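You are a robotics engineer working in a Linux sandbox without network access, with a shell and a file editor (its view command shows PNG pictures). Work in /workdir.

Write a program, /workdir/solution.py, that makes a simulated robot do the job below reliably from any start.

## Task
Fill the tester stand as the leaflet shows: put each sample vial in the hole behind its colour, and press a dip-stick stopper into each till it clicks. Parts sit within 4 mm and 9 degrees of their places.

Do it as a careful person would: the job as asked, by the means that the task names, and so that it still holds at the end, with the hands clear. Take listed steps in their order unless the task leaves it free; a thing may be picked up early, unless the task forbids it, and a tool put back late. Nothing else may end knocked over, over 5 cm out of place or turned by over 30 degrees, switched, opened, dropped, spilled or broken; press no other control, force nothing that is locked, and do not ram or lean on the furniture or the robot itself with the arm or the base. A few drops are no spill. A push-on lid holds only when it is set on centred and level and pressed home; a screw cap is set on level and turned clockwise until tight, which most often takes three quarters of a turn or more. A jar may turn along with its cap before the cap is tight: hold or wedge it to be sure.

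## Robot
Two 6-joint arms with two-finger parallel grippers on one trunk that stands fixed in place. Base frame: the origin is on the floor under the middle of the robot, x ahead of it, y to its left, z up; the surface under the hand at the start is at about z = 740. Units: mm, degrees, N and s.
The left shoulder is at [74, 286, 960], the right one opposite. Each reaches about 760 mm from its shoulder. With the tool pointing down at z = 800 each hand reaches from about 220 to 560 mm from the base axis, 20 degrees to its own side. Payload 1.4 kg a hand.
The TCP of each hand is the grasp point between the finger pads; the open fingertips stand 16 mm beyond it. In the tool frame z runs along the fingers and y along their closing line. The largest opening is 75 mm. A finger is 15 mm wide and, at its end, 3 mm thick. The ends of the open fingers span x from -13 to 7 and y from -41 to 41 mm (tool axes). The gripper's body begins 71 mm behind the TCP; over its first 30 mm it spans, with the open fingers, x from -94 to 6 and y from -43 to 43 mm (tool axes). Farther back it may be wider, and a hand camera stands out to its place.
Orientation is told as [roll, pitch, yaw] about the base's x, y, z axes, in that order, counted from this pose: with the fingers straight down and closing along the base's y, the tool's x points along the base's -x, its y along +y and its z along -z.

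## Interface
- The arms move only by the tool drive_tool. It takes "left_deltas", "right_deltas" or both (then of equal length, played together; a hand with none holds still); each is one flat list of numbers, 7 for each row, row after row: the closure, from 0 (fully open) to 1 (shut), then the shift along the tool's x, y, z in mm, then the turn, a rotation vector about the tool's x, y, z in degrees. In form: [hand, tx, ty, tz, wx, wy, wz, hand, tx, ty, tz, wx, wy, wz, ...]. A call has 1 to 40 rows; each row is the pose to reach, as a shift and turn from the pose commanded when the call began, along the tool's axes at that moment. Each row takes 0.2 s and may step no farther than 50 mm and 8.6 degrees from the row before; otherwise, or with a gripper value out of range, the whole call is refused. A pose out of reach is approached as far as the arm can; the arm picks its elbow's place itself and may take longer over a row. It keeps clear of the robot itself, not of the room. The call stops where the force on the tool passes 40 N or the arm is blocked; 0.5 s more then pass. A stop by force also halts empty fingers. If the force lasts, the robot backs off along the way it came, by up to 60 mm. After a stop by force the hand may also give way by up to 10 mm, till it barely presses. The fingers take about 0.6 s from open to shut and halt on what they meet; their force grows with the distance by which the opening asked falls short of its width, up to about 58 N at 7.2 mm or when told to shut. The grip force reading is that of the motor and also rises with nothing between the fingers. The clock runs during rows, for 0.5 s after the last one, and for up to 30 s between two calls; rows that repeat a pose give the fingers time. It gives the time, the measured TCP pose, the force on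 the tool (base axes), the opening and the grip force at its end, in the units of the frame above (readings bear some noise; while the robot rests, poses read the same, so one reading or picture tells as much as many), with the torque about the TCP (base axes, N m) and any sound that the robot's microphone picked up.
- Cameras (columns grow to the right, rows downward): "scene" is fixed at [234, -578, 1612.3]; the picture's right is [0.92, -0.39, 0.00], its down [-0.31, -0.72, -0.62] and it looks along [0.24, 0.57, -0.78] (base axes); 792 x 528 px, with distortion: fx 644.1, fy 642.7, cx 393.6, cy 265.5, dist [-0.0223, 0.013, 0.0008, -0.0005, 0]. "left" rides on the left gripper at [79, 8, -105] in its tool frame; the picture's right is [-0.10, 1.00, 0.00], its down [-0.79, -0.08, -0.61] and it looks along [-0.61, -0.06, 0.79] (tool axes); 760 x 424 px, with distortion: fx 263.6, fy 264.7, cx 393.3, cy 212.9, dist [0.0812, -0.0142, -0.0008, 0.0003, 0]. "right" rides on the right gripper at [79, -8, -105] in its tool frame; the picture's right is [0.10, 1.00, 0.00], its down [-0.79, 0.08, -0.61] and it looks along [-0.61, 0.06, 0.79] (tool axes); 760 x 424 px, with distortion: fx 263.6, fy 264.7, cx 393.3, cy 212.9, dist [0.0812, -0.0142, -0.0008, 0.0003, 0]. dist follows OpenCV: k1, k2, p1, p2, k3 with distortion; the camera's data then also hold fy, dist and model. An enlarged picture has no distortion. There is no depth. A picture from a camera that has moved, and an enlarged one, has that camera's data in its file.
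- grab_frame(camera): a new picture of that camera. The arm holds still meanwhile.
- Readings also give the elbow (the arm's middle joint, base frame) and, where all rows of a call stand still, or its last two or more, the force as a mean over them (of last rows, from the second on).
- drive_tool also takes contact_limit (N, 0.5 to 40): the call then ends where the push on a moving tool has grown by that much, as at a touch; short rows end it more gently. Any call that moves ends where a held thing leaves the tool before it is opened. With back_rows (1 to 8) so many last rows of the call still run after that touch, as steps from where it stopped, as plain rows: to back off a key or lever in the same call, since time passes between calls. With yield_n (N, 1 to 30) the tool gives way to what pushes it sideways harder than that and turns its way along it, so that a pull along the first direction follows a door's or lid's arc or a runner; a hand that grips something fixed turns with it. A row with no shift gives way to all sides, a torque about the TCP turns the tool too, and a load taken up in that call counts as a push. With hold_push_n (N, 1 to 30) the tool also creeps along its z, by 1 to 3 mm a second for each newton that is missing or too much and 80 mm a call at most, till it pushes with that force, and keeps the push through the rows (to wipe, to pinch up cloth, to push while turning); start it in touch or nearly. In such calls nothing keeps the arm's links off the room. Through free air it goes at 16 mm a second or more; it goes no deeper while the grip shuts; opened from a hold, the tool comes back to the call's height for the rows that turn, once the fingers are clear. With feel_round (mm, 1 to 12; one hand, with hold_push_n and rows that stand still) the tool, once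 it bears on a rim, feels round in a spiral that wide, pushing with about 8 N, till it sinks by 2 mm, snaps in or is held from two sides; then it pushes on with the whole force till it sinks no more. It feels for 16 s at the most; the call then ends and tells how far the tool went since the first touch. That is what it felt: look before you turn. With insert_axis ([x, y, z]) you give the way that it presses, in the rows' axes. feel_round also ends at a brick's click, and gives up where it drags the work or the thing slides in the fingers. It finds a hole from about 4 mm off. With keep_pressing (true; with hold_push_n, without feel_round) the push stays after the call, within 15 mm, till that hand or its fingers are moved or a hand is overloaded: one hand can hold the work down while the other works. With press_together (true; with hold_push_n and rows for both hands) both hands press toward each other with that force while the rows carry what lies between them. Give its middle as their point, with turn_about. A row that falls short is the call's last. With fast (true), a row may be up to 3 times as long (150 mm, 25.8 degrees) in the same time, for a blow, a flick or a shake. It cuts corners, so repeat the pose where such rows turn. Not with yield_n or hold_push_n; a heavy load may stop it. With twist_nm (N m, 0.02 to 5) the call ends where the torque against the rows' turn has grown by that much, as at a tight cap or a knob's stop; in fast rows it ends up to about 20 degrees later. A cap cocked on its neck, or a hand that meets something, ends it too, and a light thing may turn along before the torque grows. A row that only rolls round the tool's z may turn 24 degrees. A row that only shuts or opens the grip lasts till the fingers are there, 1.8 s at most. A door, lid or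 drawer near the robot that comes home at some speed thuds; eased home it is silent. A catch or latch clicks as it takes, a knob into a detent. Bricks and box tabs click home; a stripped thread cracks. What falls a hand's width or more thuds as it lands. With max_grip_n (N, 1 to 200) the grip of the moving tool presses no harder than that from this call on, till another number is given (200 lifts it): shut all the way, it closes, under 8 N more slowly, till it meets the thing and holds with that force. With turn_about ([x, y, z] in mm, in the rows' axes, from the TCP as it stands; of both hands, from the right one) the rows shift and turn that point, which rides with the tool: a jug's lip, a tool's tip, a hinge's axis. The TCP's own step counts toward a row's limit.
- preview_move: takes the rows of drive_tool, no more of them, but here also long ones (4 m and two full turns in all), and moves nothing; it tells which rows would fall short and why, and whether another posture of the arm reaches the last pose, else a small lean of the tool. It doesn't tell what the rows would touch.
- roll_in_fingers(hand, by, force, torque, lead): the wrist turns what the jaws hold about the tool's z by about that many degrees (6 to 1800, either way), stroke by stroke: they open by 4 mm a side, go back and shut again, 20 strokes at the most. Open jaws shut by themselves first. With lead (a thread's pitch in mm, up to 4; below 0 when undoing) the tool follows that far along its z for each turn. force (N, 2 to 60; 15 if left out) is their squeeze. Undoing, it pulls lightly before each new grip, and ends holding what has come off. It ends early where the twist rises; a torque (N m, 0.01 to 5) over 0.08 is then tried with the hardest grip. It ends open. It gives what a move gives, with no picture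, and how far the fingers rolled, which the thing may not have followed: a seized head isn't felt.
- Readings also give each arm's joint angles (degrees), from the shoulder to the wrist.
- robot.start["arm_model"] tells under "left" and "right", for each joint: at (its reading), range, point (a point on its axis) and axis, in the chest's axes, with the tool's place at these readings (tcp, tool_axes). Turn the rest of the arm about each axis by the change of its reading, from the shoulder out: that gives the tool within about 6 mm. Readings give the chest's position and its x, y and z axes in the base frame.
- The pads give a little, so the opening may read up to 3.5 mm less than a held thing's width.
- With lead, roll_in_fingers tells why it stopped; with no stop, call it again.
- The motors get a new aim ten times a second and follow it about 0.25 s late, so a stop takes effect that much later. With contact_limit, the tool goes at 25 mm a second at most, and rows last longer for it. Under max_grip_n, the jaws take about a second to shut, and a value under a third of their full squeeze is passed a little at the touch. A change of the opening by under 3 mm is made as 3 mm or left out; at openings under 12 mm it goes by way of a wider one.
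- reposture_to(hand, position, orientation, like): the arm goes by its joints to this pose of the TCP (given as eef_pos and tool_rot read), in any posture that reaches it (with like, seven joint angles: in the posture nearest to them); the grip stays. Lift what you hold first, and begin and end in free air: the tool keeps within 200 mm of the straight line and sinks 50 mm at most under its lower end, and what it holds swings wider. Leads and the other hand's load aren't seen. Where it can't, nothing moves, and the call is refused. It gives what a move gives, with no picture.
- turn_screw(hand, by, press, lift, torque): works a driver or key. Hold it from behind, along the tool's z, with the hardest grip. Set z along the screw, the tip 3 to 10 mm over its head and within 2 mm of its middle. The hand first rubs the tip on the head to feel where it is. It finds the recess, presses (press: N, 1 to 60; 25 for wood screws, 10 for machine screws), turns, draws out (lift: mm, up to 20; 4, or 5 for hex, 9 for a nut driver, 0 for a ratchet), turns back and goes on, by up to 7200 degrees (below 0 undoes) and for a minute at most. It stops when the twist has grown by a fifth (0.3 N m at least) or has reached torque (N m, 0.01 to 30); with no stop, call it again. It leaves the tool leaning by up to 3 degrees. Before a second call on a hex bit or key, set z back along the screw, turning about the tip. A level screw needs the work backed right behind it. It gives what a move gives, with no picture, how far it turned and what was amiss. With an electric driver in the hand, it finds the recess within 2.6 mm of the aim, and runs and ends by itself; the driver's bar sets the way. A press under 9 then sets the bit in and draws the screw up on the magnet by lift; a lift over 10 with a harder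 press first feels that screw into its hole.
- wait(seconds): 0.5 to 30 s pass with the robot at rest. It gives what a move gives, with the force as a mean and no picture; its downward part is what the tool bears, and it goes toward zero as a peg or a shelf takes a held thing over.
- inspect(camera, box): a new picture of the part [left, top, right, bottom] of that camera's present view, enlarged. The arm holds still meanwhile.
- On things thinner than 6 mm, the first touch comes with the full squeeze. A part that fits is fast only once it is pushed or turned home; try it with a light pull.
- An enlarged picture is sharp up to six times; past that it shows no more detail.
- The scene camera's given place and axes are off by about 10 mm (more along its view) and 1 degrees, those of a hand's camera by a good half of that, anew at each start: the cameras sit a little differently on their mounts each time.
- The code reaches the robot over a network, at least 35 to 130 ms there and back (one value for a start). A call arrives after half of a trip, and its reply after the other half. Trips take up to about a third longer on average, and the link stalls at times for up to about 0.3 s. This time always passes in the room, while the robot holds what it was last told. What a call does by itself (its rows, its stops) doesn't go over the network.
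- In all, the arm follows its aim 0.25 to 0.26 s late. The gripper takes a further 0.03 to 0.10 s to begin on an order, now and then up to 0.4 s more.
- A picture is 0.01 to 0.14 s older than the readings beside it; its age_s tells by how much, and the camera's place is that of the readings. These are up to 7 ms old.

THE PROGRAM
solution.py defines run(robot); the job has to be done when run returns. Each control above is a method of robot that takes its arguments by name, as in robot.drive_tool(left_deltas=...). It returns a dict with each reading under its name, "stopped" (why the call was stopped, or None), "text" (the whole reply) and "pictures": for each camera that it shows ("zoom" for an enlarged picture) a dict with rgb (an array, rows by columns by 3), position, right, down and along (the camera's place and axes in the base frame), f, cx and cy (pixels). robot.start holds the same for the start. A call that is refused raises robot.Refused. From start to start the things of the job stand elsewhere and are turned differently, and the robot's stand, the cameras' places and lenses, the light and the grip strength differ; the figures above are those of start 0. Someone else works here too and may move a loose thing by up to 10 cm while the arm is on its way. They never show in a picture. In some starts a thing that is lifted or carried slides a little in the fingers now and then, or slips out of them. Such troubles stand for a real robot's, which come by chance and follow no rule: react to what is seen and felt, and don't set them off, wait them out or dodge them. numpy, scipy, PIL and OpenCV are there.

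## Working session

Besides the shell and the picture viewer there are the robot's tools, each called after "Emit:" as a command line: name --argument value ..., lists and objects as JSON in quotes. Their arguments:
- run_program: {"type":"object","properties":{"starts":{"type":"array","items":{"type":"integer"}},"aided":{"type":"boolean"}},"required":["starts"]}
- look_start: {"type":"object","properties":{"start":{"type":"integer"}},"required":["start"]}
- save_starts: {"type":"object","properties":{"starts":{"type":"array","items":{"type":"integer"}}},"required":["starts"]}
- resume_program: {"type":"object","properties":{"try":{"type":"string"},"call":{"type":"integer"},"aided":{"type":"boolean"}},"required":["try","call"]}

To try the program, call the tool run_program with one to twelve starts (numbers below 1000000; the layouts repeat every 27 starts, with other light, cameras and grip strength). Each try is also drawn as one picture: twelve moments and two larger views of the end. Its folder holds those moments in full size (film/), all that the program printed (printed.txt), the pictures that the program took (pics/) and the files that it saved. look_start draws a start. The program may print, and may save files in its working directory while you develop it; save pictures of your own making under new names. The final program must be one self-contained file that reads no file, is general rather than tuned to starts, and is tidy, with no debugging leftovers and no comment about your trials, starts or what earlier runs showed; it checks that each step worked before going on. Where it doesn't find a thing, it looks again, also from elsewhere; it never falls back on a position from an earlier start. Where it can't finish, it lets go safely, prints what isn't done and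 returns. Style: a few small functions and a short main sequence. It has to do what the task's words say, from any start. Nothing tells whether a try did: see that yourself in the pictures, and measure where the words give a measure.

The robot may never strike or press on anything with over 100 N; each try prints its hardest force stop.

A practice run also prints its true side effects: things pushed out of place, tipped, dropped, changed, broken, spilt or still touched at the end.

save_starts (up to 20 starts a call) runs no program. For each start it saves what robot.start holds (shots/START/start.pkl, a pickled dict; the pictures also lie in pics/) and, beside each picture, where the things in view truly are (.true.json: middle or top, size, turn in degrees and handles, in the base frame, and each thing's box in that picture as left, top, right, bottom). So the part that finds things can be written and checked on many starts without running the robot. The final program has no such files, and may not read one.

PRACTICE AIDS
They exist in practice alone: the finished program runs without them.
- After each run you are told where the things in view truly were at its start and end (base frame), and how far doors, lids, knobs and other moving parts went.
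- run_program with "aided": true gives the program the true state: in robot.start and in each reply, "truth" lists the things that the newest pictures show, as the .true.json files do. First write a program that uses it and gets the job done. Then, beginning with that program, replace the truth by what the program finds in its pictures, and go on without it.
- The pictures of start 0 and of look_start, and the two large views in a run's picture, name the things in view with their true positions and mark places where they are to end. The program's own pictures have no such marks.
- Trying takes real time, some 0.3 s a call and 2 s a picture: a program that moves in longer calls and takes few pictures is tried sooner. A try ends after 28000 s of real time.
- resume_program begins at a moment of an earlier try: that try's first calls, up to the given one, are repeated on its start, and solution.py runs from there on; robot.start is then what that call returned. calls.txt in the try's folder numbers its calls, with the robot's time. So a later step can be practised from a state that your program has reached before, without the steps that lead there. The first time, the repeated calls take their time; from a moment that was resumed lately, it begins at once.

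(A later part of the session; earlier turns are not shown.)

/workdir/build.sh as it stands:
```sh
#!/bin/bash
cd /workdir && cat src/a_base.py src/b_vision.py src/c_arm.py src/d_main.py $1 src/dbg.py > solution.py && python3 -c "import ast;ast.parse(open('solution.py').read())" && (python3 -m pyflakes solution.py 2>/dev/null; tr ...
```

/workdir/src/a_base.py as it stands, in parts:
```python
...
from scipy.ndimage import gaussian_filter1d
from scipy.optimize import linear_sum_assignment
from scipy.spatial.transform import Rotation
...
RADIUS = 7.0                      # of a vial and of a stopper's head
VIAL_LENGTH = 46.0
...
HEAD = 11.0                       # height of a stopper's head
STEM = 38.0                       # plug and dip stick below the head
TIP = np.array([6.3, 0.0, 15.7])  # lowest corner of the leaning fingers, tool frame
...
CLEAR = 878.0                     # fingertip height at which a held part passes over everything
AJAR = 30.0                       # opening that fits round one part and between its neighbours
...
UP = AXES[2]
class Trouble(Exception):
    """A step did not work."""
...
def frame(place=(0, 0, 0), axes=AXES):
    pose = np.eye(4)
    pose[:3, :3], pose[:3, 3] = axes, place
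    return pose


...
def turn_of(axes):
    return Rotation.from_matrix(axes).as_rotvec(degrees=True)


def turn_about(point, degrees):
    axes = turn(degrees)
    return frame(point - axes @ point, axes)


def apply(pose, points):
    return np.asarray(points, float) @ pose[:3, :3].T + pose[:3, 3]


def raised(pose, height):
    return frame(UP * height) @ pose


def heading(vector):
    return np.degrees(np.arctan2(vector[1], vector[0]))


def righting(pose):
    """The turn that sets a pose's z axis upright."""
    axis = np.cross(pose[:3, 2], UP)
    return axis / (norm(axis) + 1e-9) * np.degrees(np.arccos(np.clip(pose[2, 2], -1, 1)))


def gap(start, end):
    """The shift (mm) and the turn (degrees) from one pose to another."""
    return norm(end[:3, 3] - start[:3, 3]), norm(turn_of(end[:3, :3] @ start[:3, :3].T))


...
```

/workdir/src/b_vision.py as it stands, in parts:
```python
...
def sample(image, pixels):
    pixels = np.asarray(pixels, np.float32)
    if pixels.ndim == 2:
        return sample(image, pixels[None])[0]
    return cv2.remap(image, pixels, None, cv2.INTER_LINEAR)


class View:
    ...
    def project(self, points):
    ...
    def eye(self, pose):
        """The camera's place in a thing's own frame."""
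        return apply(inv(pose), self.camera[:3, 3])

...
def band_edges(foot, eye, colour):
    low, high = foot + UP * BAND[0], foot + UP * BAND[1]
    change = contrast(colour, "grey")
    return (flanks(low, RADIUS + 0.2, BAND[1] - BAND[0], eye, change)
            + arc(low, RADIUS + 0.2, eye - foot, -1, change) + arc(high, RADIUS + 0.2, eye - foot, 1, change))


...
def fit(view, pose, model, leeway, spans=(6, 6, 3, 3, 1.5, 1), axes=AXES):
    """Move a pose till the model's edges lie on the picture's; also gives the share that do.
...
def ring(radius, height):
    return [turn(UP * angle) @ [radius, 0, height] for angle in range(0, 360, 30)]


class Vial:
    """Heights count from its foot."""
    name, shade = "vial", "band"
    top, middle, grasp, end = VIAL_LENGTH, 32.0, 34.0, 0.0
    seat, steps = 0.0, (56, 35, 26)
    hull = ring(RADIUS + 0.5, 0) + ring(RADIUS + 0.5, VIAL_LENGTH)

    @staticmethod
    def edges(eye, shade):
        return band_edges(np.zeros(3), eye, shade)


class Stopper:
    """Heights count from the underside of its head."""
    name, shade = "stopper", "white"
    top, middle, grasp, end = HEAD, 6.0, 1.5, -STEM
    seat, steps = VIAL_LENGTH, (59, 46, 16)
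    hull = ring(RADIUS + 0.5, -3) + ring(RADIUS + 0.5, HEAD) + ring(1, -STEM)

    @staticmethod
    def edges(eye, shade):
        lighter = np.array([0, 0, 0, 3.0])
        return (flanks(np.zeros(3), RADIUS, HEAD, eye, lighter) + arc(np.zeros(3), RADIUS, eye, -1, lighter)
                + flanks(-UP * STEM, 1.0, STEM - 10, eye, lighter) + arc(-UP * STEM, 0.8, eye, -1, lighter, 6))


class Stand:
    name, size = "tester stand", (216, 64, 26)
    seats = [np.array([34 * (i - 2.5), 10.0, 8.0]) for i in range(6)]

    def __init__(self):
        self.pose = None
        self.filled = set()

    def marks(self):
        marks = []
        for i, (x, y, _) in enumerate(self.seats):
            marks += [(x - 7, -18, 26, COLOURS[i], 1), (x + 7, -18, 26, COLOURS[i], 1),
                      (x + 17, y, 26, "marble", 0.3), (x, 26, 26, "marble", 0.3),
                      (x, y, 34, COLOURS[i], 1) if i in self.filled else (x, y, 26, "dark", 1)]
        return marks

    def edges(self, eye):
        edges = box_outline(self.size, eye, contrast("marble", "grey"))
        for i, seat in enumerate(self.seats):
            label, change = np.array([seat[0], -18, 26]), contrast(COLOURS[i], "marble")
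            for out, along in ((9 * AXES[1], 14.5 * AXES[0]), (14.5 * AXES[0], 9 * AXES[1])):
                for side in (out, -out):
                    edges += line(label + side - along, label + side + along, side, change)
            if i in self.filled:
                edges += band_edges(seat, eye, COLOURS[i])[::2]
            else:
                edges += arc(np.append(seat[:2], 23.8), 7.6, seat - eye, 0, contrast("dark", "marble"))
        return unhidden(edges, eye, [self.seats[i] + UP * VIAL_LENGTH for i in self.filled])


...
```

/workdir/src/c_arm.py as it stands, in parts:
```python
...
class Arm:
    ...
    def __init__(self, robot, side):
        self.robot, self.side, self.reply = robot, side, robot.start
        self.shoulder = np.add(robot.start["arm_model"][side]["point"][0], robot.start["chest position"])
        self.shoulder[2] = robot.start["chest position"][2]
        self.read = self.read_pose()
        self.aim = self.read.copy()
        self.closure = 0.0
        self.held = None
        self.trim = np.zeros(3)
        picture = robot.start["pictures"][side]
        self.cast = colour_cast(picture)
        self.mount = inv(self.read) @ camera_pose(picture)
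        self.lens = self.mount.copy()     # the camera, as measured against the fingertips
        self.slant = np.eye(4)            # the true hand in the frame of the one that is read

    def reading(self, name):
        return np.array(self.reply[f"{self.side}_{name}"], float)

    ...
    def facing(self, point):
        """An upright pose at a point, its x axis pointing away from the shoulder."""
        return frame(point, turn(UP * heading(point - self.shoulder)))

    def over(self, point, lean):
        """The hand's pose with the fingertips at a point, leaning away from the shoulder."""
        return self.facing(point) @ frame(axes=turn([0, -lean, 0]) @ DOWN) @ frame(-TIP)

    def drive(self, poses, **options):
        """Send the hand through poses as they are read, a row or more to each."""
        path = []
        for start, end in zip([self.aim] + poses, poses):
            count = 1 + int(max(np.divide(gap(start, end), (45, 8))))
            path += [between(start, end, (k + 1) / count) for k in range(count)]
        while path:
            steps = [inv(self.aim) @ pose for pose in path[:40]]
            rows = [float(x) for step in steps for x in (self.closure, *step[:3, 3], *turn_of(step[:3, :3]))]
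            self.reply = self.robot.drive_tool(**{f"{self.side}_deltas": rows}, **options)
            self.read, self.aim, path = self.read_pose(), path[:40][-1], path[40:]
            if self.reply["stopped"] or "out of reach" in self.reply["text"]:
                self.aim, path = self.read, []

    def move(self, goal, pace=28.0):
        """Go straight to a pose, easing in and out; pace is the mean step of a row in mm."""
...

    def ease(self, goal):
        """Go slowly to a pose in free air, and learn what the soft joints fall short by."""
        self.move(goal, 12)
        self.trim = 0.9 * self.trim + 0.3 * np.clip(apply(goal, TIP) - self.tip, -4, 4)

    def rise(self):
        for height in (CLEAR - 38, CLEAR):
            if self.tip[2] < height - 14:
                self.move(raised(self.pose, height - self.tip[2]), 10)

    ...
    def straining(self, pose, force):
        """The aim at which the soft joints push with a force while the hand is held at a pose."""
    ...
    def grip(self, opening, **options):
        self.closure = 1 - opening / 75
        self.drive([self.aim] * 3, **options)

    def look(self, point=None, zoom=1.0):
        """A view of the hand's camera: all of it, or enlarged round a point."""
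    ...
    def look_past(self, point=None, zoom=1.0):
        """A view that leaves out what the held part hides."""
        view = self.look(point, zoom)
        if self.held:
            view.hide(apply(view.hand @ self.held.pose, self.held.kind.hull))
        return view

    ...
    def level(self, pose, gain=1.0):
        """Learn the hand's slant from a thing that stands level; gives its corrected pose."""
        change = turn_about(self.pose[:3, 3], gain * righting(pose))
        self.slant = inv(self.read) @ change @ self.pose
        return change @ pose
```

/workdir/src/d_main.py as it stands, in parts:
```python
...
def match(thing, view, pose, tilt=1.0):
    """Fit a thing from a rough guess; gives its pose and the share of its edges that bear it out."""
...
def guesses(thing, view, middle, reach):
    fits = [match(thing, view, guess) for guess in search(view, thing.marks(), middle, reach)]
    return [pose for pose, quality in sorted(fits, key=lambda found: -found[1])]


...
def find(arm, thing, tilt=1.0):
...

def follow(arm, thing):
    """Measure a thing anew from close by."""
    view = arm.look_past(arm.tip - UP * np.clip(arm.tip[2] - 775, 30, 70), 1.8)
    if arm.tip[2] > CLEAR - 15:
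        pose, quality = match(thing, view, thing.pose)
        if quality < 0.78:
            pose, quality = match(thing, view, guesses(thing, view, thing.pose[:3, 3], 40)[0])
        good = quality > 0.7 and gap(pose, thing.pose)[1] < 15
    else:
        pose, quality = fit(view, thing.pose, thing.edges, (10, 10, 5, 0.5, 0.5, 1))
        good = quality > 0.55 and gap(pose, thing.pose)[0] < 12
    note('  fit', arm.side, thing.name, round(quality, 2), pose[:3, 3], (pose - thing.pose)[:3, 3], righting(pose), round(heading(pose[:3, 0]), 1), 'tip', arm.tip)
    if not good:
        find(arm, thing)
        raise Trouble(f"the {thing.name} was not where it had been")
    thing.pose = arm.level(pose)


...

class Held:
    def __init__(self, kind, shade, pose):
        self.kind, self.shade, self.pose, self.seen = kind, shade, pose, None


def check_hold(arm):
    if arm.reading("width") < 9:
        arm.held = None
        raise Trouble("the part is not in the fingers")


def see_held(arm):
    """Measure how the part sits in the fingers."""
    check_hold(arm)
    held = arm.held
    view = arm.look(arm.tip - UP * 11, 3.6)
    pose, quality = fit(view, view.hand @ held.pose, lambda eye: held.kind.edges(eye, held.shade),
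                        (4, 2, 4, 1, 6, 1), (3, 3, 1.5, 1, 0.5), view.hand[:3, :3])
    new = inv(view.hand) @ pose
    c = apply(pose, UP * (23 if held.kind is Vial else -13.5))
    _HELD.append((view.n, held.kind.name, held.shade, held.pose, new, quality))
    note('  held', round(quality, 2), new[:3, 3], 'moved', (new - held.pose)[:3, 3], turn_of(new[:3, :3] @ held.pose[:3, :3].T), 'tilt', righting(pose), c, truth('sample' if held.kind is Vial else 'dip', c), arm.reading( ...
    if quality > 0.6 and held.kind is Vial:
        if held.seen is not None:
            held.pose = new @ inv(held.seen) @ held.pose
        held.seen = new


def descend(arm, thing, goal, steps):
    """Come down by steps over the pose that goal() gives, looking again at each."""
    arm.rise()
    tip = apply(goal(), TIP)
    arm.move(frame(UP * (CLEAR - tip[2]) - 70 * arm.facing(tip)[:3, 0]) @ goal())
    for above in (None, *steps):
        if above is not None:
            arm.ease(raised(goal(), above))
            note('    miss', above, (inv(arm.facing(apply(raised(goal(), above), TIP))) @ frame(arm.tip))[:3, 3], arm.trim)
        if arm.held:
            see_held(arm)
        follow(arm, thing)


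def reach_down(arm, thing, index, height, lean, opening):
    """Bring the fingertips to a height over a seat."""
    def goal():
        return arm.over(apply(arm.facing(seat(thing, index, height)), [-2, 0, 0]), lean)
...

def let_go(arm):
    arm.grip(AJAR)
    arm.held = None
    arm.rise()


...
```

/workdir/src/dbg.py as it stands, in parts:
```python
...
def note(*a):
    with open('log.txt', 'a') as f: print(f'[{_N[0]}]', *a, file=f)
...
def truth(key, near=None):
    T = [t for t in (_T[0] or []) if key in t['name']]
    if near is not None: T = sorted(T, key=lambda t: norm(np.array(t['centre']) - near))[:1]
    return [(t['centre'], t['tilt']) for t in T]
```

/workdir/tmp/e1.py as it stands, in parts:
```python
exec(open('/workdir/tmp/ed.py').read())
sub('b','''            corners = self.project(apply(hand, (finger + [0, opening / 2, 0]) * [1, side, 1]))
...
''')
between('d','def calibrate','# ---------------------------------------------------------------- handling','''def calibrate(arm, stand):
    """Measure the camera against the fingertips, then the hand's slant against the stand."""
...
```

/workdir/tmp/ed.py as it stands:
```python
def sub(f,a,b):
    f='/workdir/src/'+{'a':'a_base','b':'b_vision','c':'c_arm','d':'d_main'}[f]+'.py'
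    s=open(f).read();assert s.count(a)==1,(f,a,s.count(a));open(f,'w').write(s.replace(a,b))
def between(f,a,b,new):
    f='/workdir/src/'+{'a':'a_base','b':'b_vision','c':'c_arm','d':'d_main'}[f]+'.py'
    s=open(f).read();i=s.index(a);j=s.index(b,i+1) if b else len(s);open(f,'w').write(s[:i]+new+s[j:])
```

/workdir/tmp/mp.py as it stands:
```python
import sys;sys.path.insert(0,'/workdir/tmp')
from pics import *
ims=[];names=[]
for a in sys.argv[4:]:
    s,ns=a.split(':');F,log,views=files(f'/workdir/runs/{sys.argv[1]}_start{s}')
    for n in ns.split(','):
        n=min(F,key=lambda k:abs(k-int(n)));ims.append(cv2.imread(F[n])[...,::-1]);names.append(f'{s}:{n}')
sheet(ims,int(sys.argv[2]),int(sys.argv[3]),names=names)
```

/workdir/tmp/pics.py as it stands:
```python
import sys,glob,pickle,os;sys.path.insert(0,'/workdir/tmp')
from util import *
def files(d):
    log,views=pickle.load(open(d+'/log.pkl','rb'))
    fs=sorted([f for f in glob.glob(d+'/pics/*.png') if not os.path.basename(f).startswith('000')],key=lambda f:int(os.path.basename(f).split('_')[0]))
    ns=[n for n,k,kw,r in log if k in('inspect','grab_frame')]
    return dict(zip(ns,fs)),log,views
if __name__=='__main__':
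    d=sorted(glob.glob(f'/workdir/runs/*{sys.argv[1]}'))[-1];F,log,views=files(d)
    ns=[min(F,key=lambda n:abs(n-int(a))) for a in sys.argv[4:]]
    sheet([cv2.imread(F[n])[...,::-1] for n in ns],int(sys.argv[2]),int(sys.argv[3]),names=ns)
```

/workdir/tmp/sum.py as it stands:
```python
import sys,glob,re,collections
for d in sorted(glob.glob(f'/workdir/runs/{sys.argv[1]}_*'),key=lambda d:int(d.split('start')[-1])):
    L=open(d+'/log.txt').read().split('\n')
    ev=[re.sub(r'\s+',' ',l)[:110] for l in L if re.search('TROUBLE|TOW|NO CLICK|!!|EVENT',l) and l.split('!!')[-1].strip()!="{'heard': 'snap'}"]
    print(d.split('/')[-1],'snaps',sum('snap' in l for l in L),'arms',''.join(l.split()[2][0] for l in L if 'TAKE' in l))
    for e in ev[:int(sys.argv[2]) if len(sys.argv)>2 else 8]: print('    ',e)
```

```bash
cd /workdir && cat > tmp/e2.py <<'E'
exec(open('/workdir/tmp/ed.py').read())
sub('a','import linear_sum_assignment','import least_squares, linear_sum_assignment')
between('b','class Vial:','class Stand:','''class Vial:
    """A vial in the fingers; heights count from its foot."""
    name, shade = "vial", "band"
    top, middle, grasp, end, seat = VIAL_LENGTH, 32.0, 34.0, 0.0, 0.0
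    steps = ((56, 9), (35, 4), (26, 2))    # heights over the seat, and the miss allowed at each
    hull = ring(RADIUS + 0.5, 0) + ring(RADIUS + 0.5, VIAL_LENGTH)
    doubt = 1.0

    def __init__(self, colour, pose, view):
        self.colour, self.pose, self.bias = colour, pose, np.eye(4)
        self.bias = inv(self.measure(view)) @ pose

    def measure(self, view):
        """Its pose in the hand, from its coloured band."""
        fits = [fit(view, view.hand @ self.pose @ inv(self.bias) @ frame(-UP * slide),
                    lambda eye: band_edges(np.zeros(3), eye, self.colour),
                    (4, 2, 4, 1, 6, 1), (3, 3, 1.5, 1, 0.5), view.hand[:3, :3]) for slide in (0, 6, 12, -6)]
        pose, quality = max(fits, key=lambda found: min(found[1], 0.9))
        return inv(view.hand) @ pose @ self.bias if quality > 0.6 else self.pose


class Stopper:
    """A stopper in the fingers; heights count from the underside of its head."""
    name, shade = "stopper", "white"
    top, middle, grasp, end, seat = HEAD, 6.0, 1.5, -STEM, VIAL_LENGTH
    steps = ((59, 9), (46, 2), (28, 4), (13, 1.5))
    hull = ring(RADIUS + 0.5, -3) + ring(RADIUS + 0.5, HEAD) + ring(1, -STEM)
    doubt = 2.5

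    def __init__(self, colour, pose, view):
        self.pose = pose

    def measure(self, view):
        """Its pose in the hand, from the near rim of its head and the end of its stick."""
        def colours(*place):
            return sample(smooth, view.project(apply(pose, np.stack(np.broadcast_arrays(*place), -1))))

        def step(a, b):
            return norm(gaussian_filter1d(a - b, 1.5, axis=1), axis=2) / np.median(a[:, :50])

        def slipped(roll, tilt, slide):
            return turn_about(UP * self.middle, [roll, tilt, 0]) @ frame(UP * slide)

        pose, smooth = view.hand @ self.pose, cv2.GaussianBlur(view.rgb, (0, 0), 1.2)
        ys, zs = np.arange(-3, 3.1, 0.5), np.arange(HEAD - 8, HEAD + 5, 0.1)[:, None]
        xs = -np.sqrt(RADIUS ** 2 - ys ** 2)
        rim = zs[(colours(xs, ys, zs - 0.7) - colours(xs, ys, zs + 0.7)).sum((1, 2)).argmax(), 0]
        zs = -np.arange(12, 56, 0.25)
        ys = np.array([y + slope * zs for y in np.arange(-1, 1.1, 0.2) for slope in np.arange(-0.08, 0.08, 0.005)])
        sides = np.sqrt(np.prod([step(colours(0, ys + 0.6 * k, zs), colours(0, ys + 1.35 * k, zs))
                                 for k in (-1, 1)], 0))
        stick = np.minimum(sides[:, :80], 0.3).sum(1).argmax()
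        core = np.mean([colours(0, ys + k, zs) for k in (-0.3, 0, 0.3)], 0)
        breaks = np.pad(step(core[:, :-4], core[:, 4:])[stick], 2)
        end = 40 + np.cumsum((np.minimum(sides[stick] / 0.09, 2) - 1 - 200 * np.maximum(breaks - 0.1, 0))[42:]).argmax()
        end += breaks[end:end + 8].argmax()
        seen = view.project(apply(pose, [[-RADIUS, 0, rim + 0.3], [0, ys[stick, end], zs[end]]]))
        marks = [[-RADIUS, 0, HEAD], [-1, 0, -STEM]]
        slip = least_squares(lambda s: (view.project(apply(pose @ slipped(*s), marks)) - seen).ravel(), np.zeros(3))
        return self.pose @ slipped(*slip.x)


''')
between('c','    def ease','    def rise','''    def miss(self, goal, point=TIP):
        """By how much a point that rides with the hand is off its place."""
        return apply(self.pose, point) - apply(goal, point)

    def ease(self, goal, point=TIP):
        """Go slowly to a pose in free air, and learn what the soft joints fall short by."""
        self.move(goal, 12)
        if self.miss(goal, point)[2] > 7.5:
            raise Trouble("something is in the way")
        self.trim = 0.9 * self.trim - 0.3 * np.clip(self.miss(goal, point), -4, 4)

''')
sub('c','''            if self.reply["stopped"] or''','''            self.clicked |= "snap" in str(self.reply.get("heard"))
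            if self.reply["stopped"] or''')
sub('c','''        self.held = None
''','''        self.held, self.clicked = None, False
''')
between('d','def follow','def calibrate','''def follow(arm, thing, index, near):
    """Measure a thing anew round one of its seats."""
    view = arm.look_past(apply(thing.pose, [*thing.seats[index][:2] * 0.7, thing.size[2]]), 1.8)
    if near:
        pose, quality = fit(view, thing.pose, thing.edges, (10, 10, 5, 0.5, 0.5, 1))
    if not near or quality < 0.6:
        pose, quality = match(thing, view, thing.pose)
    if quality < (0.6 if near else 0.78):
        pose, quality = match(thing, view, guesses(thing, view, thing.pose[:3, 3], 40)[0])
    note('  fit', arm.side, thing.name, round(quality, 2), pose[:3, 3], (pose - thing.pose)[:3, 3], righting(pose), round(heading(pose[:3, 0]), 1), 'tip', arm.tip)
    shift, twist = gap(pose, thing.pose)
    if quality < (0.55 if near else 0.68) or twist > 15 or (near and shift > 20):
        find(arm, thing)
        raise Trouble(f"the {thing.name} was not where it had been")
    thing.pose = arm.level(pose)


''')
between('d','class Held','def let_go','''def check_hold(arm):
    if arm.reading("width") < 9:
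        arm.held = None
        raise Trouble("the part is not in the fingers")


def close_up(arm):
    check_hold(arm)
    return arm.look(arm.tip - UP * 13, 3.3)


def check_slip(arm):
    """See whether the held part has shifted; a shift has to show against other backgrounds too."""
    def apart(one, other):
        return norm(apply(one, UP * arm.held.end) - apply(other, UP * arm.held.end))

    poses, start = [arm.held.measure(close_up(arm))], arm.pose
    note('  held', (inv(arm.held.pose) @ poses[0])[:3, 3], turn_of((inv(arm.held.pose) @ poses[0])[:3, :3]), truth('sample' if arm.held.name == 'vial' else 'dip', arm.tip), arm.reading('width'))
    if apart(poses[0], arm.held.pose) > arm.held.doubt:
        for shift in ((-70, 35, 10), (-100, 0, 20), (-70, -35, 10), (-25, 0, 5)):
            arm.move(frame(arm.facing(arm.tip)[:3, :3] @ shift) @ start)
            poses.append(arm.held.measure(close_up(arm)))
        note('EVENT slip', [np.r_[(inv(arm.held.pose) @ p)[2, 3], turn_of((inv(arm.held.pose) @ p)[:3, :3])[1]] for p in poses])
        arm.held.pose = min(poses, key=lambda pose: sum(apart(pose, other) for other in poses))


def hover(arm, thing, index, goal, above, allowed):
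    """Go to a height over the pose that goal() gives, and look again till the miss is small."""
    point = apply(arm.held.pose, UP * max(arm.held.end, -above)) if arm.held else TIP
    for _ in range(5):
        arm.ease(raised(goal(), above), point)
        follow(arm, thing, index, near=True)
        miss = arm.miss(raised(goal(), above), point)
        note('    miss', above, miss @ arm.facing(arm.tip)[:3, :3], arm.trim)
        if norm(miss[:2] if above else miss) < allowed:
            return
    if norm(miss[:2] if above else miss) > 2 * allowed:
        raise Trouble(f"the hand did not get to its place over the {thing.name}")


def descend(arm, thing, index, goal, steps):
    """Look at a seat from a little way off, then come down over it by steps."""
    arm.rise()
    tip = apply(goal(), TIP)
    arm.move(frame(UP * (CLEAR - tip[2]) - 70 * arm.facing(tip)[:3, 0]) @ goal())
    if arm.held:
        check_slip(arm)
    follow(arm, thing, index, near=False)
    for step in steps:
        hover(arm, thing, index, goal, *step)


def reach_down(arm, thing, index, height, lean, opening):
    """Bring the fingertips to a height over a seat."""
    def goal():
        return arm.over(apply(arm.facing(seat(thing, index, height)), [-2, 0, 0]), lean)

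    arm.rise()
    arm.closure = 1 - opening / 75
    descend(arm, thing, index, goal, ((36, 9), (20, 4), (8, 4), (0, 2)))


def take(arm, block, index, lean):
    reach_down(arm, block, index, block.kind.grasp, lean, AJAR)
    arm.grip(0, max_grip_n=25)
    pose = inv(arm.pose) @ arm.facing(seat(block, index))
    note('grasp', pose[:3, 3], apply(inv(pose), TIP))
    pose[1, 3] = 0
    arm.held, arm.clicked = block.kind(block.parts[index], pose, close_up(arm)), False
    del block.parts[index]


def lower(arm, stand, hole):
    """Lower the held part, upright, onto its seat; lift it and aim anew if it lands on the rim."""
    def goal():
        return arm.facing(seat(stand, hole, part.seat)) @ frame([*bias, 0]) @ inv(part.pose)

    part, bias = arm.held, (-0.7, 0)
    descend(arm, stand, hole, goal, part.steps[:-1])
    for bias in ((-0.7, 0), (-1.7, 0), (0.5, 0), (-0.7, 1), (-0.7, -1)):
        hover(arm, stand, hole, goal, *part.steps[-1])
        arm.move(frame(-arm.facing(arm.tip)[:3, 0] - 2.5 * UP) @ goal(), 4)
        miss = arm.miss(goal())
        note('    in' if bias == (-0.7, 0) else 'EVENT again', miss @ arm.facing(arm.tip)[:3, :3], arm.reading('force'))
        check_hold(arm)
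        if norm(miss[:2]) < 6 and miss[2] < 4.2:
            return
    raise Trouble(f"the {part.name} did not go in")


def press(arm):
    """Press the held stopper straight down, harder each time, till it clicks."""
    arm.grip(0, max_grip_n=200)
    for force in (23, 27, 31):
        rest = arm.read
        pushes = np.interp(range(21), (0, 9, 10, 20), (2, force, force, 3))
        arm.drive([arm.straining(arm.read, -UP * push) for push in pushes])
        note('    press' if force == 23 else 'EVENT press', force, arm.read[:3, 3] - rest[:3, 3], arm.reading('force'))
        if arm.clicked:
            return arm.drive([arm.read] * 2)
    raise Trouble("the stopper did not click")


''')
E
python3 tmp/e2.py && ./build.sh
```

```text
(no output)
```

Emit:
run_program --starts '[20001,37,1000,20]' --aided true

```text
start 20001: the program ran to its end; ended at 46 s after 43 calls; force stops 0; side effects: tester pink is still touched; picture: runs/018_start20001/film.png
truly, at the start (base frame, mm): marble tester stand middle [531.0, 71.0, 753.0], turned 173.0 degrees; pink sample vial middle [537.0, 235.0, 768.0], turned -90.0 degrees; green sample vial middle [499.0, 197.0, 768.0], turned -90.0 degrees; yellow sample vial middle [537.0, 273.0, 768.0], turned -90.0 degrees; purple sample vial middle [499.0, 273.0, 768.0], turned -90.0 degrees; orange sample vial middle [537.0, 197.0, 768.0], turned -90.0 degrees; blue sample vial middle [499.0, 235.0, 768.0], turned -90.0 degrees; dip-stick stopper middle [539.0, -83.0, 772.0], turned -128.0 degrees; dip-stick stopper middle [516.0, -113.0, 772.0], turned -128.0 degrees; dip-stick stopper middle [492.0, -143.0, 772.0], turned -128.0 degrees; dip-stick stopper middle [569.0, -107.0, 772.0], turned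 -128.0 degrees; dip-stick stopper middle [546.0, -137.0, 772.0], turned -128.0 degrees; dip-stick stopper middle [522.0, -167.0, 772.0], turned -128.0 degrees; yellow roll-on bottle middle [445.0, -410.0, 773.0], turned -90.0 degrees; purple roll-on bottle middle [445.0, -354.0, 773.0], turned -90.0 degrees; blue roll-on bottle middle [445.0, -298.0, 773.0], turned -90.0 degrees
truly, at the end (base frame, mm): marble tester stand middle [531.0, 71.0, 753.0], turned 173.0 degrees; pink sample vial middle [554.0, 84.0, 864.0], turned -106.0 degrees; green sample vial middle [497.0, 197.0, 768.0], turned -90.0 degrees; yellow sample vial middle [535.0, 273.0, 768.0], turned -90.0 degrees; purple sample vial middle [496.0, 273.0, 768.0], turned -90.0 degrees; orange sample vial middle [535.0, 197.0, 768.0], turned -90.0 degrees; blue sample vial middle [496.0, 235.0, 768.0], turned -90.0 degrees; dip-stick stopper middle [539.0, -83.0, 772.0], turned -128.0 degrees; dip-stick stopper middle [516.0, -113.0, 772.0], turned -128.0 degrees; dip-stick stopper middle [492.0, -143.0, 772.0], turned -128.0 degrees; dip-stick stopper middle [569.0, -107.0, 772.0], turned -128.0 degrees; dip-stick stopper middle [546.0, -137.0, 772.0], turned -128.0 degrees; dip-stick stopper middle [522.0, -167.0, 772.0], turned -128.0 degrees; vial block middle [516.0, 235.0, 748.0], turned -90.0 degrees; stopper block middle [531.0, -125.0, 763.0], turned -128.0 degrees; purple roll-on bottle middle [445.0, -354.0, 773.0], turned -90.0 degrees
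CRASH AttributeError("'Vial' object has no attribute 'kind'")

start 37: the program ran to its end; ended at 99 s after 89 calls; force stops 0; side effects: tester blue is still touched; picture: runs/018_start37/film.png
truly, at the start (base frame, mm): marble tester stand middle [569.0, 20.0, 753.0], turned -20.0 degrees; pink sample vial middle [452.0, 203.0, 768.0], turned -118.0 degrees; green sample vial middle [400.0, 188.0, 768.0], turned -118.0 degrees; yellow sample vial middle [470.0, 236.0, 768.0], turned -118.0 degrees; purple sample vial middle [436.0, 254.0, 768.0], turned -118.0 degrees; orange sample vial middle [433.0, 169.0, 768.0], turned -118.0 degrees; blue sample vial middle [418.0, 221.0, 768.0], turned -118.0 degrees; dip-stick stopper middle [504.0, -131.0, 772.0], turned -84.0 degrees; dip-stick stopper middle [509.0, -169.0, 772.0], turned -84.0 degrees; dip-stick stopper middle [513.0, -207.0, 772.0], turned -84.0 degrees; dip-stick stopper middle [542.0, -127.0, 772.0], turned -84.0 degrees; dip-stick stopper middle [546.0, -165.0, 772.0], turned -84.0 degrees; dip-stick stopper middle [551.0, -202.0, 772.0], turned -84.0 degrees; yellow roll-on bottle middle [495.0, -410.0, 773.0], turned -90.0 degrees; purple roll-on bottle middle [495.0, -354.0, 773.0], turned -90.0 degrees; blue roll-on bottle middle [495.0, -298.0, 773.0], turned -90.0 degrees
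truly, at the end (base frame, mm): marble tester stand middle [538.0, 5.0, 753.0], turned -20.0 degrees; pink sample vial middle [450.0, 201.0, 768.0], turned -117.0 degrees; green sample vial middle [399.0, 184.0, 768.0], turned -117.0 degrees; yellow sample vial middle [467.0, 234.0, 768.0], turned -117.0 degrees; purple sample vial middle [433.0, 252.0, 768.0], turned -117.0 degrees; orange sample vial middle [433.0, 167.0, 768.0], turned -117.0 degrees; blue sample vial middle [536.0, -63.0, 861.0], turned -148.0 degrees; dip-stick stopper middle [504.0, -131.0, 772.0], turned -84.0 degrees; dip-stick stopper middle [509.0, -169.0, 772.0], turned -84.0 degrees; dip-stick stopper middle [513.0, -207.0, 772.0], turned -84.0 degrees; dip-stick stopper middle [542.0, -127.0, 772.0], turned -84.0 degrees; dip-stick stopper middle [546.0, -165.0, 772.0], turned -84.0 degrees; dip-stick stopper middle [551.0, -202.0, 772.0], turned -84.0 degrees; stopper block middle [527.0, -167.0, 763.0], turned -84.0 degrees; red roll-on bottle middle [555.0, -298.0, 773.0], turned -90.0 degrees; blue roll-on bottle middle [495.0, -298.0, 773.0], turned -90.0 degrees
CRASH AttributeError("'Vial' object has no attribute 'kind'")

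start 1000: the program ran to its end; ended at 49 s after 43 calls; force stops 0; side effects: tester blue is still touched; picture: runs/018_start1000/film.png
truly, at the start (base frame, mm): marble tester stand middle [555.0, 32.0, 753.0], turned -75.0 degrees; pink sample vial middle [500.0, 255.0, 768.0], turned -76.0 degrees; green sample vial middle [473.0, 209.0, 768.0], turned -76.0 degrees; yellow sample vial middle [491.0, 292.0, 768.0], turned -76.0 degrees; purple sample vial middle [454.0, 283.0, 768.0], turned -76.0 degrees; orange sample vial middle [509.0, 218.0, 768.0], turned -76.0 degrees; blue sample vial middle [463.0, 246.0, 768.0], turned -76.0 degrees; dip-stick stopper middle [469.0, -135.0, 772.0], turned -86.0 degrees; dip-stick stopper middle [471.0, -172.0, 772.0], turned -86.0 degrees; dip-stick stopper middle [474.0, -210.0, 772.0], turned -86.0 degrees; dip-stick stopper middle [507.0, -132.0, 772.0], turned -86.0 degrees; dip-stick stopper middle [509.0, -170.0, 772.0], turned -86.0 degrees; dip-stick stopper middle [512.0, -208.0, 772.0], turned -86.0 degrees; yellow roll-on bottle middle [495.0, -410.0, 773.0], turned -90.0 degrees; purple roll-on bottle middle [495.0, -354.0, 773.0], turned -90.0 degrees; blue roll-on bottle middle [495.0, -298.0, 773.0], turned -90.0 degrees
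truly, at the end (base frame, mm): marble tester stand middle [555.0, 32.0, 753.0], turned -75.0 degrees; pink sample vial middle [499.0, 255.0, 768.0], turned -76.0 degrees; green sample vial middle [471.0, 209.0, 768.0], turned -76.0 degrees; yellow sample vial middle [490.0, 292.0, 768.0], turned -76.0 degrees; purple sample vial middle [453.0, 283.0, 768.0], turned -76.0 degrees; orange sample vial middle [508.0, 218.0, 768.0], turned -76.0 degrees; blue sample vial middle [519.0, -17.0, 860.0], turned -104.0 degrees; dip-stick stopper middle [469.0, -135.0, 772.0], turned -86.0 degrees; dip-stick stopper middle [471.0, -172.0, 772.0], turned -86.0 degrees; dip-stick stopper middle [474.0, -210.0, 772.0], turned -86.0 degrees; dip-stick stopper middle [507.0, -132.0, 772.0], turned -86.0 degrees; dip-stick stopper middle [509.0, -170.0, 772.0], turned -86.0 degrees; dip-stick stopper middle [512.0, -208.0, 772.0], turned -86.0 degrees; stopper block middle [490.0, -171.0, 763.0], turned -86.0 degrees; purple roll-on bottle middle [495.0, -354.0, 773.0], turned -90.0 degrees; yellow roll-on bottle middle [495.0, -410.0, 773.0], turned -90.0 degrees
CRASH AttributeError("'Vial' object has no attribute 'kind'")

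start 20: the program ran to its end; ended at 56 s after 53 calls; force stops 0; side effects: tester blue is still touched; picture: runs/018_start20/film.png
truly, at the start (base frame, mm): marble tester stand middle [530.0, 13.0, 753.0], turned -109.0 degrees; pink sample vial middle [398.0, 152.0, 768.0], turned -62.0 degrees; green sample vial middle [382.0, 100.0, 768.0], turned -62.0 degrees; yellow sample vial middle [380.0, 185.0, 768.0], turned -62.0 degrees; purple sample vial middle [346.0, 167.0, 768.0], turned -62.0 degrees; orange sample vial middle [416.0, 118.0, 768.0], turned -62.0 degrees; blue sample vial middle [364.0, 134.0, 768.0], turned -62.0 degrees; dip-stick stopper middle [530.0, -158.0, 772.0], turned -77.0 degrees; dip-stick stopper middle [538.0, -195.0, 772.0], turned -77.0 degrees; dip-stick stopper middle [534.0, -256.0, 772.0], turned 33.0 degrees; dip-stick stopper middle [567.0, -149.0, 772.0], turned -77.0 degrees; dip-stick stopper middle [576.0, -186.0, 772.0], turned -77.0 degrees; dip-stick stopper middle [584.0, -224.0, 772.0], turned -77.0 degrees; vial block middle [381.0, 143.0, 748.0], turned -62.0 degrees; yellow roll-on bottle middle [445.0, -460.0, 773.0], turned -90.0 degrees; purple roll-on bottle middle [445.0, -404.0, 773.0], turned -90.0 degrees
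truly, at the end (base frame, mm): marble tester stand middle [530.0, 13.0, 753.0], turned -109.0 degrees; pink sample vial middle [396.0, 152.0, 768.0], turned -62.0 degrees; green sample vial middle [380.0, 101.0, 768.0], turned -62.0 degrees; yellow sample vial middle [379.0, 186.0, 768.0], turned -62.0 degrees; purple sample vial middle [345.0, 168.0, 768.0], turned -62.0 degrees; orange sample vial middle [414.0, 119.0, 768.0], turned -62.0 degrees; blue sample vial middle [474.0, -12.0, 861.0], turned -70.0 degrees; dip-stick stopper middle [530.0, -158.0, 772.0], turned -77.0 degrees; dip-stick stopper middle [538.0, -195.0, 772.0], turned -77.0 degrees; dip-stick stopper middle [534.0, -256.0, 772.0], turned 33.0 degrees; dip-stick stopper middle [567.0, -149.0, 772.0], turned -77.0 degrees; dip-stick stopper middle [576.0, -186.0, 772.0], turned -77.0 degrees; dip-stick stopper middle [584.0, -224.0, 772.0], turned -77.0 degrees; vial block middle [380.0, 143.0, 748.0], turned -62.0 degrees; stopper block middle [557.0, -191.0, 763.0], turned -77.0 degrees; blue roll-on bottle middle [445.0, -348.0, 773.0], turned -90.0 degrees
CRASH AttributeError("'Vial' object has no attribute 'kind'")
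```

```bash
cd /workdir && python3 tmp/sum.py 017 12
```

```text
(no output)
```

```bash
cd /workdir && sed -i 's/self.held.kind.hull/self.held.hull/' src/c_arm.py && ./build.sh && grep -E "find|lens" runs/018_start20/log.txt | cut -c1-120; n=$(grep "find right stopper" runs/018_start20/log.txt | head -1 | cut -d']' -f1 | tr -d '['); python3 tmp/mp.py 018 2 760 20:$((n-1)),$n
```

```text
[7] lens [  78.2   -5.  -105.4]
[10]   find right tester stand 0.97 [523.5  47.3 757.1] [ 3.8  3.  -3. ] [-1.9  2.   0. ] -103.2
[13]   find right stopper block 0.79 [ 562.8 -162.8  746.3] [-0.2  0.4  0.7] [ 0.3  0.4 -0. ] -71.9
[20] lens [  83.5    6.2 -101.6]
[23]   find left tester stand 0.99 [542.4   6.6 756.7] [ 2.5 -1.3 -1. ] [ 3.3  0.9 -0. ] -105.4
[26]   find left vial block 0.54 [402.6 109.1 743.4] [-0.1  0.3  0.5] [ 0.4  0.6 -0. ] -58.2
[27]   find left vial block 0.18 [ 661.4 -223.4  695.1] [ 22.4 -19.6 -10.1] [ 0.4 -1.   0. ] 138.3
[28]   find left vial block 0.16 [ 540.8 -440.5  735.5] [  8.3 -13.   -3.9] [-0.3  1.8  0. ] 161.9
[31]   find left vial block 0.29 [ 554.6 -171.3  760.4] [-10.5  11.3   9.9] [-0.7  0.5  0. ] -72.7
[32]   find left vial block 0.18 [ 607.8 -400.6  733.8] [ 1.2 -4.1  1. ] [ 0.7 -1.   0. ] 144.1
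[33]   find left vial block 0.13 [ 651.6 -394.4  739.3] [-6.6  6.6  0.4] [ 0.9 -0.2  0. ] -108.8
[36]   find left vial block 0.89 [390.4 144.7 740.8] [-0.2  0.6  0.9] [-0.4  0.3  0. ] -58.1
```

View /workdir/tmp/a.png

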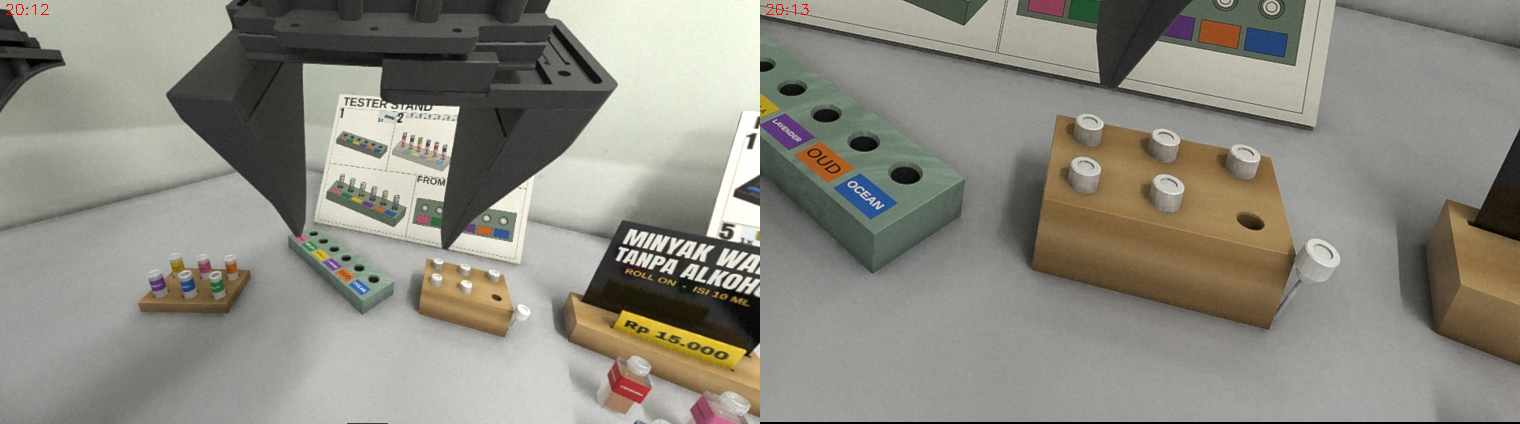

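Emit:
run_program --starts '[20001,37,1000,20]' --aided true

```text
start 20001: the program ran to its end; ended at 492 s after 443 calls; force stops 0; side effects: none; picture: runs/019_start20001/film.png
truly, at the start (base frame, mm): marble tester stand middle [531.0, 71.0, 753.0], turned 173.0 degrees; pink sample vial middle [537.0, 235.0, 768.0], turned -90.0 degrees; green sample vial middle [499.0, 197.0, 768.0], turned -90.0 degrees; yellow sample vial middle [537.0, 273.0, 768.0], turned -90.0 degrees; purple sample vial middle [499.0, 273.0, 768.0], turned -90.0 degrees; orange sample vial middle [537.0, 197.0, 768.0], turned -90.0 degrees; blue sample vial middle [499.0, 235.0, 768.0], turned -90.0 degrees; dip-stick stopper middle [539.0, -83.0, 772.0], turned -128.0 degrees; dip-stick stopper middle [516.0, -113.0, 772.0], turned -128.0 degrees; dip-stick stopper middle [492.0, -143.0, 772.0], turned -128.0 degrees; dip-stick stopper middle [569.0, -107.0, 772.0], turned -128.0 degrees; dip-stick stopper middle [546.0, -137.0, 772.0], turned -128.0 degrees; dip-stick stopper middle [522.0, -167.0, 772.0], turned -128.0 degrees; yellow roll-on bottle middle [445.0, -410.0, 773.0], turned -90.0 degrees; purple roll-on bottle middle [445.0, -354.0, 773.0], turned -90.0 degrees; blue roll-on bottle middle [445.0, -298.0, 773.0], turned -90.0 degrees
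truly, at the end (base frame, mm): marble tester stand middle [531.0, 71.0, 753.0], turned 173.0 degrees; pink sample vial middle [613.0, 50.0, 771.0], turned -106.0 degrees; green sample vial middle [581.0, 54.0, 771.0], turned -104.0 degrees; yellow sample vial middle [546.0, 58.0, 771.0], turned -123.0 degrees; purple sample vial middle [513.0, 63.0, 771.0], turned -114.0 degrees; orange sample vial middle [480.0, 67.0, 771.0], turned -105.0 degrees; blue sample vial middle [446.0, 72.0, 771.0], turned -113.0 degrees; dip-stick stopper middle [613.0, 50.0, 781.0], turned -113.0 degrees; dip-stick stopper middle [513.0, 63.0, 781.0], turned -114.0 degrees; dip-stick stopper middle [581.0, 54.0, 781.0], turned -114.0 degrees; dip-stick stopper middle [446.0, 72.0, 781.0], turned -104.0 degrees; dip-stick stopper middle [480.0, 67.0, 781.0], turned -109.0 degrees; dip-stick stopper middle [546.0, 58.0, 781.0], turned -110.0 degrees; purple roll-on bottle middle [445.0, -354.0, 773.0], turned -90.0 degrees; yellow roll-on bottle middle [445.0, -410.0, 773.0], turned -90.0 degrees; blue roll-on bottle middle [445.0, -298.0, 773.0], turned -90.0 degrees

start 37: the program ran to its end; ended at 565 s after 486 calls; force stops 0; side effects: none; picture: runs/019_start37/film.png
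truly, at the start (base frame, mm): marble tester stand middle [569.0, 20.0, 753.0], turned -20.0 degrees; pink sample vial middle [452.0, 203.0, 768.0], turned -118.0 degrees; green sample vial middle [400.0, 188.0, 768.0], turned -118.0 degrees; yellow sample vial middle [470.0, 236.0, 768.0], turned -118.0 degrees; purple sample vial middle [436.0, 254.0, 768.0], turned -118.0 degrees; orange sample vial middle [433.0, 169.0, 768.0], turned -118.0 degrees; blue sample vial middle [418.0, 221.0, 768.0], turned -118.0 degrees; dip-stick stopper middle [504.0, -131.0, 772.0], turned -84.0 degrees; dip-stick stopper middle [509.0, -169.0, 772.0], turned -84.0 degrees; dip-stick stopper middle [513.0, -207.0, 772.0], turned -84.0 degrees; dip-stick stopper middle [542.0, -127.0, 772.0], turned -84.0 degrees; dip-stick stopper middle [546.0, -165.0, 772.0], turned -84.0 degrees; dip-stick stopper middle [551.0, -202.0, 772.0], turned -84.0 degrees; yellow roll-on bottle middle [495.0, -410.0, 773.0], turned -90.0 degrees; purple roll-on bottle middle [495.0, -354.0, 773.0], turned -90.0 degrees; blue roll-on bottle middle [495.0, -298.0, 773.0], turned -90.0 degrees
truly, at the end (base frame, mm): marble tester stand middle [540.0, 69.0, 753.0], turned -23.0 degrees; pink sample vial middle [465.0, 111.0, 771.0], turned -129.0 degrees; green sample vial middle [497.0, 98.0, 771.0], turned -131.0 degrees; yellow sample vial middle [529.0, 86.0, 771.0], turned -131.0 degrees; purple sample vial middle [560.0, 72.0, 771.0], turned -133.0 degrees; orange sample vial middle [591.0, 59.0, 771.0], turned -122.0 degrees; blue sample vial middle [622.0, 46.0, 771.0], turned -128.0 degrees; dip-stick stopper middle [622.0, 46.0, 781.0], turned -62.0 degrees; dip-stick stopper middle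 [560.0, 72.0, 781.0], turned -64.0 degrees; dip-stick stopper middle [591.0, 59.0, 781.0], turned -61.0 degrees; dip-stick stopper middle [465.0, 111.0, 781.0], turned -60.0 degrees; dip-stick stopper middle [497.0, 98.0, 781.0], turned -58.0 degrees; dip-stick stopper middle [529.0, 86.0, 781.0], turned -56.0 degrees; purple roll-on bottle middle [495.0, -354.0, 773.0], turned -90.0 degrees; yellow roll-on bottle middle [495.0, -410.0, 773.0], turned -90.0 degrees; blue roll-on bottle middle [495.0, -298.0, 773.0], turned -90.0 degrees

start 1000: the program ran to its end; ended at 460 s after 404 calls; force stops 0; side effects: none; picture: runs/019_start1000/film.png
truly, at the start (base frame, mm): marble tester stand middle [555.0, 32.0, 753.0], turned -75.0 degrees; pink sample vial middle [500.0, 255.0, 768.0], turned -76.0 degrees; green sample vial middle [473.0, 209.0, 768.0], turned -76.0 degrees; yellow sample vial middle [491.0, 292.0, 768.0], turned -76.0 degrees; purple sample vial middle [454.0, 283.0, 768.0], turned -76.0 degrees; orange sample vial middle [509.0, 218.0, 768.0], turned -76.0 degrees; blue sample vial middle [463.0, 246.0, 768.0], turned -76.0 degrees; dip-stick stopper middle [469.0, -135.0, 772.0], turned -86.0 degrees; dip-stick stopper middle [471.0, -172.0, 772.0], turned -86.0 degrees; dip-stick stopper middle [474.0, -210.0, 772.0], turned -86.0 degrees; dip-stick stopper middle [507.0, -132.0, 772.0], turned -86.0 degrees; dip-stick stopper middle [509.0, -170.0, 772.0], turned -86.0 degrees; dip-stick stopper middle [512.0, -208.0, 772.0], turned -86.0 degrees; yellow roll-on bottle middle [495.0, -410.0, 773.0], turned -90.0 degrees; purple roll-on bottle middle [495.0, -354.0, 773.0], turned -90.0 degrees; blue roll-on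 bottle middle [495.0, -298.0, 773.0], turned -90.0 degrees
truly, at the end (base frame, mm): marble tester stand middle [555.0, 32.0, 753.0], turned -75.0 degrees; pink sample vial middle [544.0, 117.0, 771.0], turned -92.0 degrees; green sample vial middle [552.0, 84.0, 771.0], turned -87.0 degrees; yellow sample vial middle [561.0, 52.0, 771.0], turned -102.0 degrees; purple sample vial middle [570.0, 19.0, 771.0], turned -105.0 degrees; orange sample vial middle [579.0, -14.0, 771.0], turned -99.0 degrees; blue sample vial middle [588.0, -47.0, 771.0], turned -102.0 degrees; dip-stick stopper middle [561.0, 52.0, 781.0], turned -74.0 degrees; dip-stick stopper middle [552.0, 84.0, 781.0], turned -66.0 degrees; dip-stick stopper middle [544.0, 117.0, 781.0], turned -58.0 degrees; dip-stick stopper middle [588.0, -47.0, 781.0], turned -80.0 degrees; dip-stick stopper middle [579.0, -14.0, 781.0], turned -74.0 degrees; dip-stick stopper middle [570.0, 19.0, 781.0], turned -67.0 degrees; purple roll-on bottle middle [495.0, -354.0, 773.0], turned -90.0 degrees; yellow roll-on bottle middle [495.0, -410.0, 773.0], turned -90.0 degrees; blue roll-on bottle middle [495.0, -298.0, 773.0], turned -90.0 degrees

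start 20: the program ran to its end; ended at 789 s after 820 calls; force stops 0; side effects: none; picture: runs/019_start20/film.png
truly, at the start (base frame, mm): marble tester stand middle [530.0, 13.0, 753.0], turned -109.0 degrees; pink sample vial middle [398.0, 152.0, 768.0], turned -62.0 degrees; green sample vial middle [382.0, 100.0, 768.0], turned -62.0 degrees; yellow sample vial middle [380.0, 185.0, 768.0], turned -62.0 degrees; purple sample vial middle [346.0, 167.0, 768.0], turned -62.0 degrees; orange sample vial middle [416.0, 118.0, 768.0], turned -62.0 degrees; blue sample vial middle [364.0, 134.0, 768.0], turned -62.0 degrees; dip-stick stopper middle [530.0, -158.0, 772.0], turned -77.0 degrees; dip-stick stopper middle [538.0, -195.0, 772.0], turned -77.0 degrees; dip-stick stopper middle [534.0, -256.0, 772.0], turned 33.0 degrees; dip-stick stopper middle [567.0, -149.0, 772.0], turned -77.0 degrees; dip-stick stopper middle [576.0, -186.0, 772.0], turned -77.0 degrees; dip-stick stopper middle [584.0, -224.0, 772.0], turned -77.0 degrees; vial block middle [381.0, 143.0, 748.0], turned -62.0 degrees; yellow roll-on bottle middle [445.0, -460.0, 773.0], turned -90.0 degrees; purple roll-on bottle middle [445.0, -404.0, 773.0], turned -90.0 degrees
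truly, at the end (base frame, mm): marble tester stand middle [530.0, 13.0, 753.0], turned -109.0 degrees; pink sample vial middle [568.0, 90.0, 771.0], turned -58.0 degrees; green sample vial middle [557.0, 58.0, 771.0], turned -56.0 degrees; yellow sample vial middle [544.0, 26.0, 771.0], turned -72.0 degrees; purple sample vial middle [534.0, -6.0, 771.0], turned -73.0 degrees; orange sample vial middle [523.0, -38.0, 771.0], turned -71.0 degrees; blue sample vial middle [512.0, -71.0, 771.0], turned -75.0 degrees; dip-stick stopper middle [568.0, 90.0, 781.0], turned -56.0 degrees; dip-stick stopper middle [557.0, 58.0, 781.0], turned -52.0 degrees; dip-stick stopper middle [561.0, -326.0, 747.0], turned -53.0 degrees; dip-stick stopper middle [564.0, -156.0, 772.0], turned -72.0 degrees; dip-stick stopper middle [574.0, -194.0, 772.0], turned -74.0 degrees; dip-stick stopper middle [584.0, -231.0, 772.0], turned -75.0 degrees; blue roll-on bottle middle [445.0, -348.0, 773.0], turned -90.0 degrees; purple roll-on bottle middle [445.0, -404.0, 773.0], turned -90.0 degrees; yellow roll-on bottle middle [445.0, -460.0, 773.0], turned -90.0 degrees
Not done: the yellow stopper
Not done: the purple stopper
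Not done: the orange stopper
Not done: the blue stopper
```

```bash
cd /workdir && python3 tmp/sum.py 019 12
```

```text
019_start20 snaps 2 arms llllllrrrrrrrrrrrrrrrrrrrrrrrrrr
     [306] TROUBLE the part is not in the fingers
     [319] TROUBLE the part is not in the fingers
     [334] TROUBLE the part is not in the fingers
     [349] TROUBLE the part is not in the fingers
     [362] TROUBLE the part is not in the fingers
     [381] TROUBLE the part is not in the fingers
     [394] TROUBLE the part is not in the fingers
     [407] TROUBLE the part is not in the fingers
     [424] TROUBLE the part is not in the fingers
     [439] TROUBLE the part is not in the fingers
     [468] TROUBLE the stopper block was not found
     [495] TROUBLE the stopper block was not found
019_start37 snaps 6 arms lllllllrrrrr
     [36] TOW left 3 [-0.9 -0.5 0. ] 35
     [45] TROUBLE the tester stand was not where it had been
     [45] TOW left 2 [-0.9 0.5 0. ] 40
     [198] EVENT slip [array([-0.6, 0.6]), array([0. , 0.1]), array([ 1.8, -1.5]), array([ 0.1, -0. ]), array([0. ,
     [233] EVENT slip [array([ 0.9, -0.6]), array([ 0.4, -0.3]), array([ 1.3, -1.1]), array([-0.1, 0. ]), array([ 0
     [280] TOW left 3 [-0.9 -0.5 0. ] 30
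     [468] EVENT slip [array([ 2.5, -1.4]), array([ 2.5, -1.4]), array([ 2.5, -1.7]), array([ 2.5, -1.7]), array([ 
     [481] EVENT press 27 [ 0.1 -1.7 -1. ] [-6. -5.6 0.9]
019_start1000 snaps 6 arms llllllrrrrrr
019_start20001 snaps 6 arms lllllllrrrrrr
     [293] EVENT slip [array([ 0.5, -6.2]), array([-0.6, 0.3]), array([ 0.1, -3.5]), array([ 0.1, -3.8]), array([-0
     [310] EVENT again [ 1.5 -1.2 3.2] [-1.1 -1.4 0.1]
     [404] TROUBLE the hand did not get to its place over the stopper block
```

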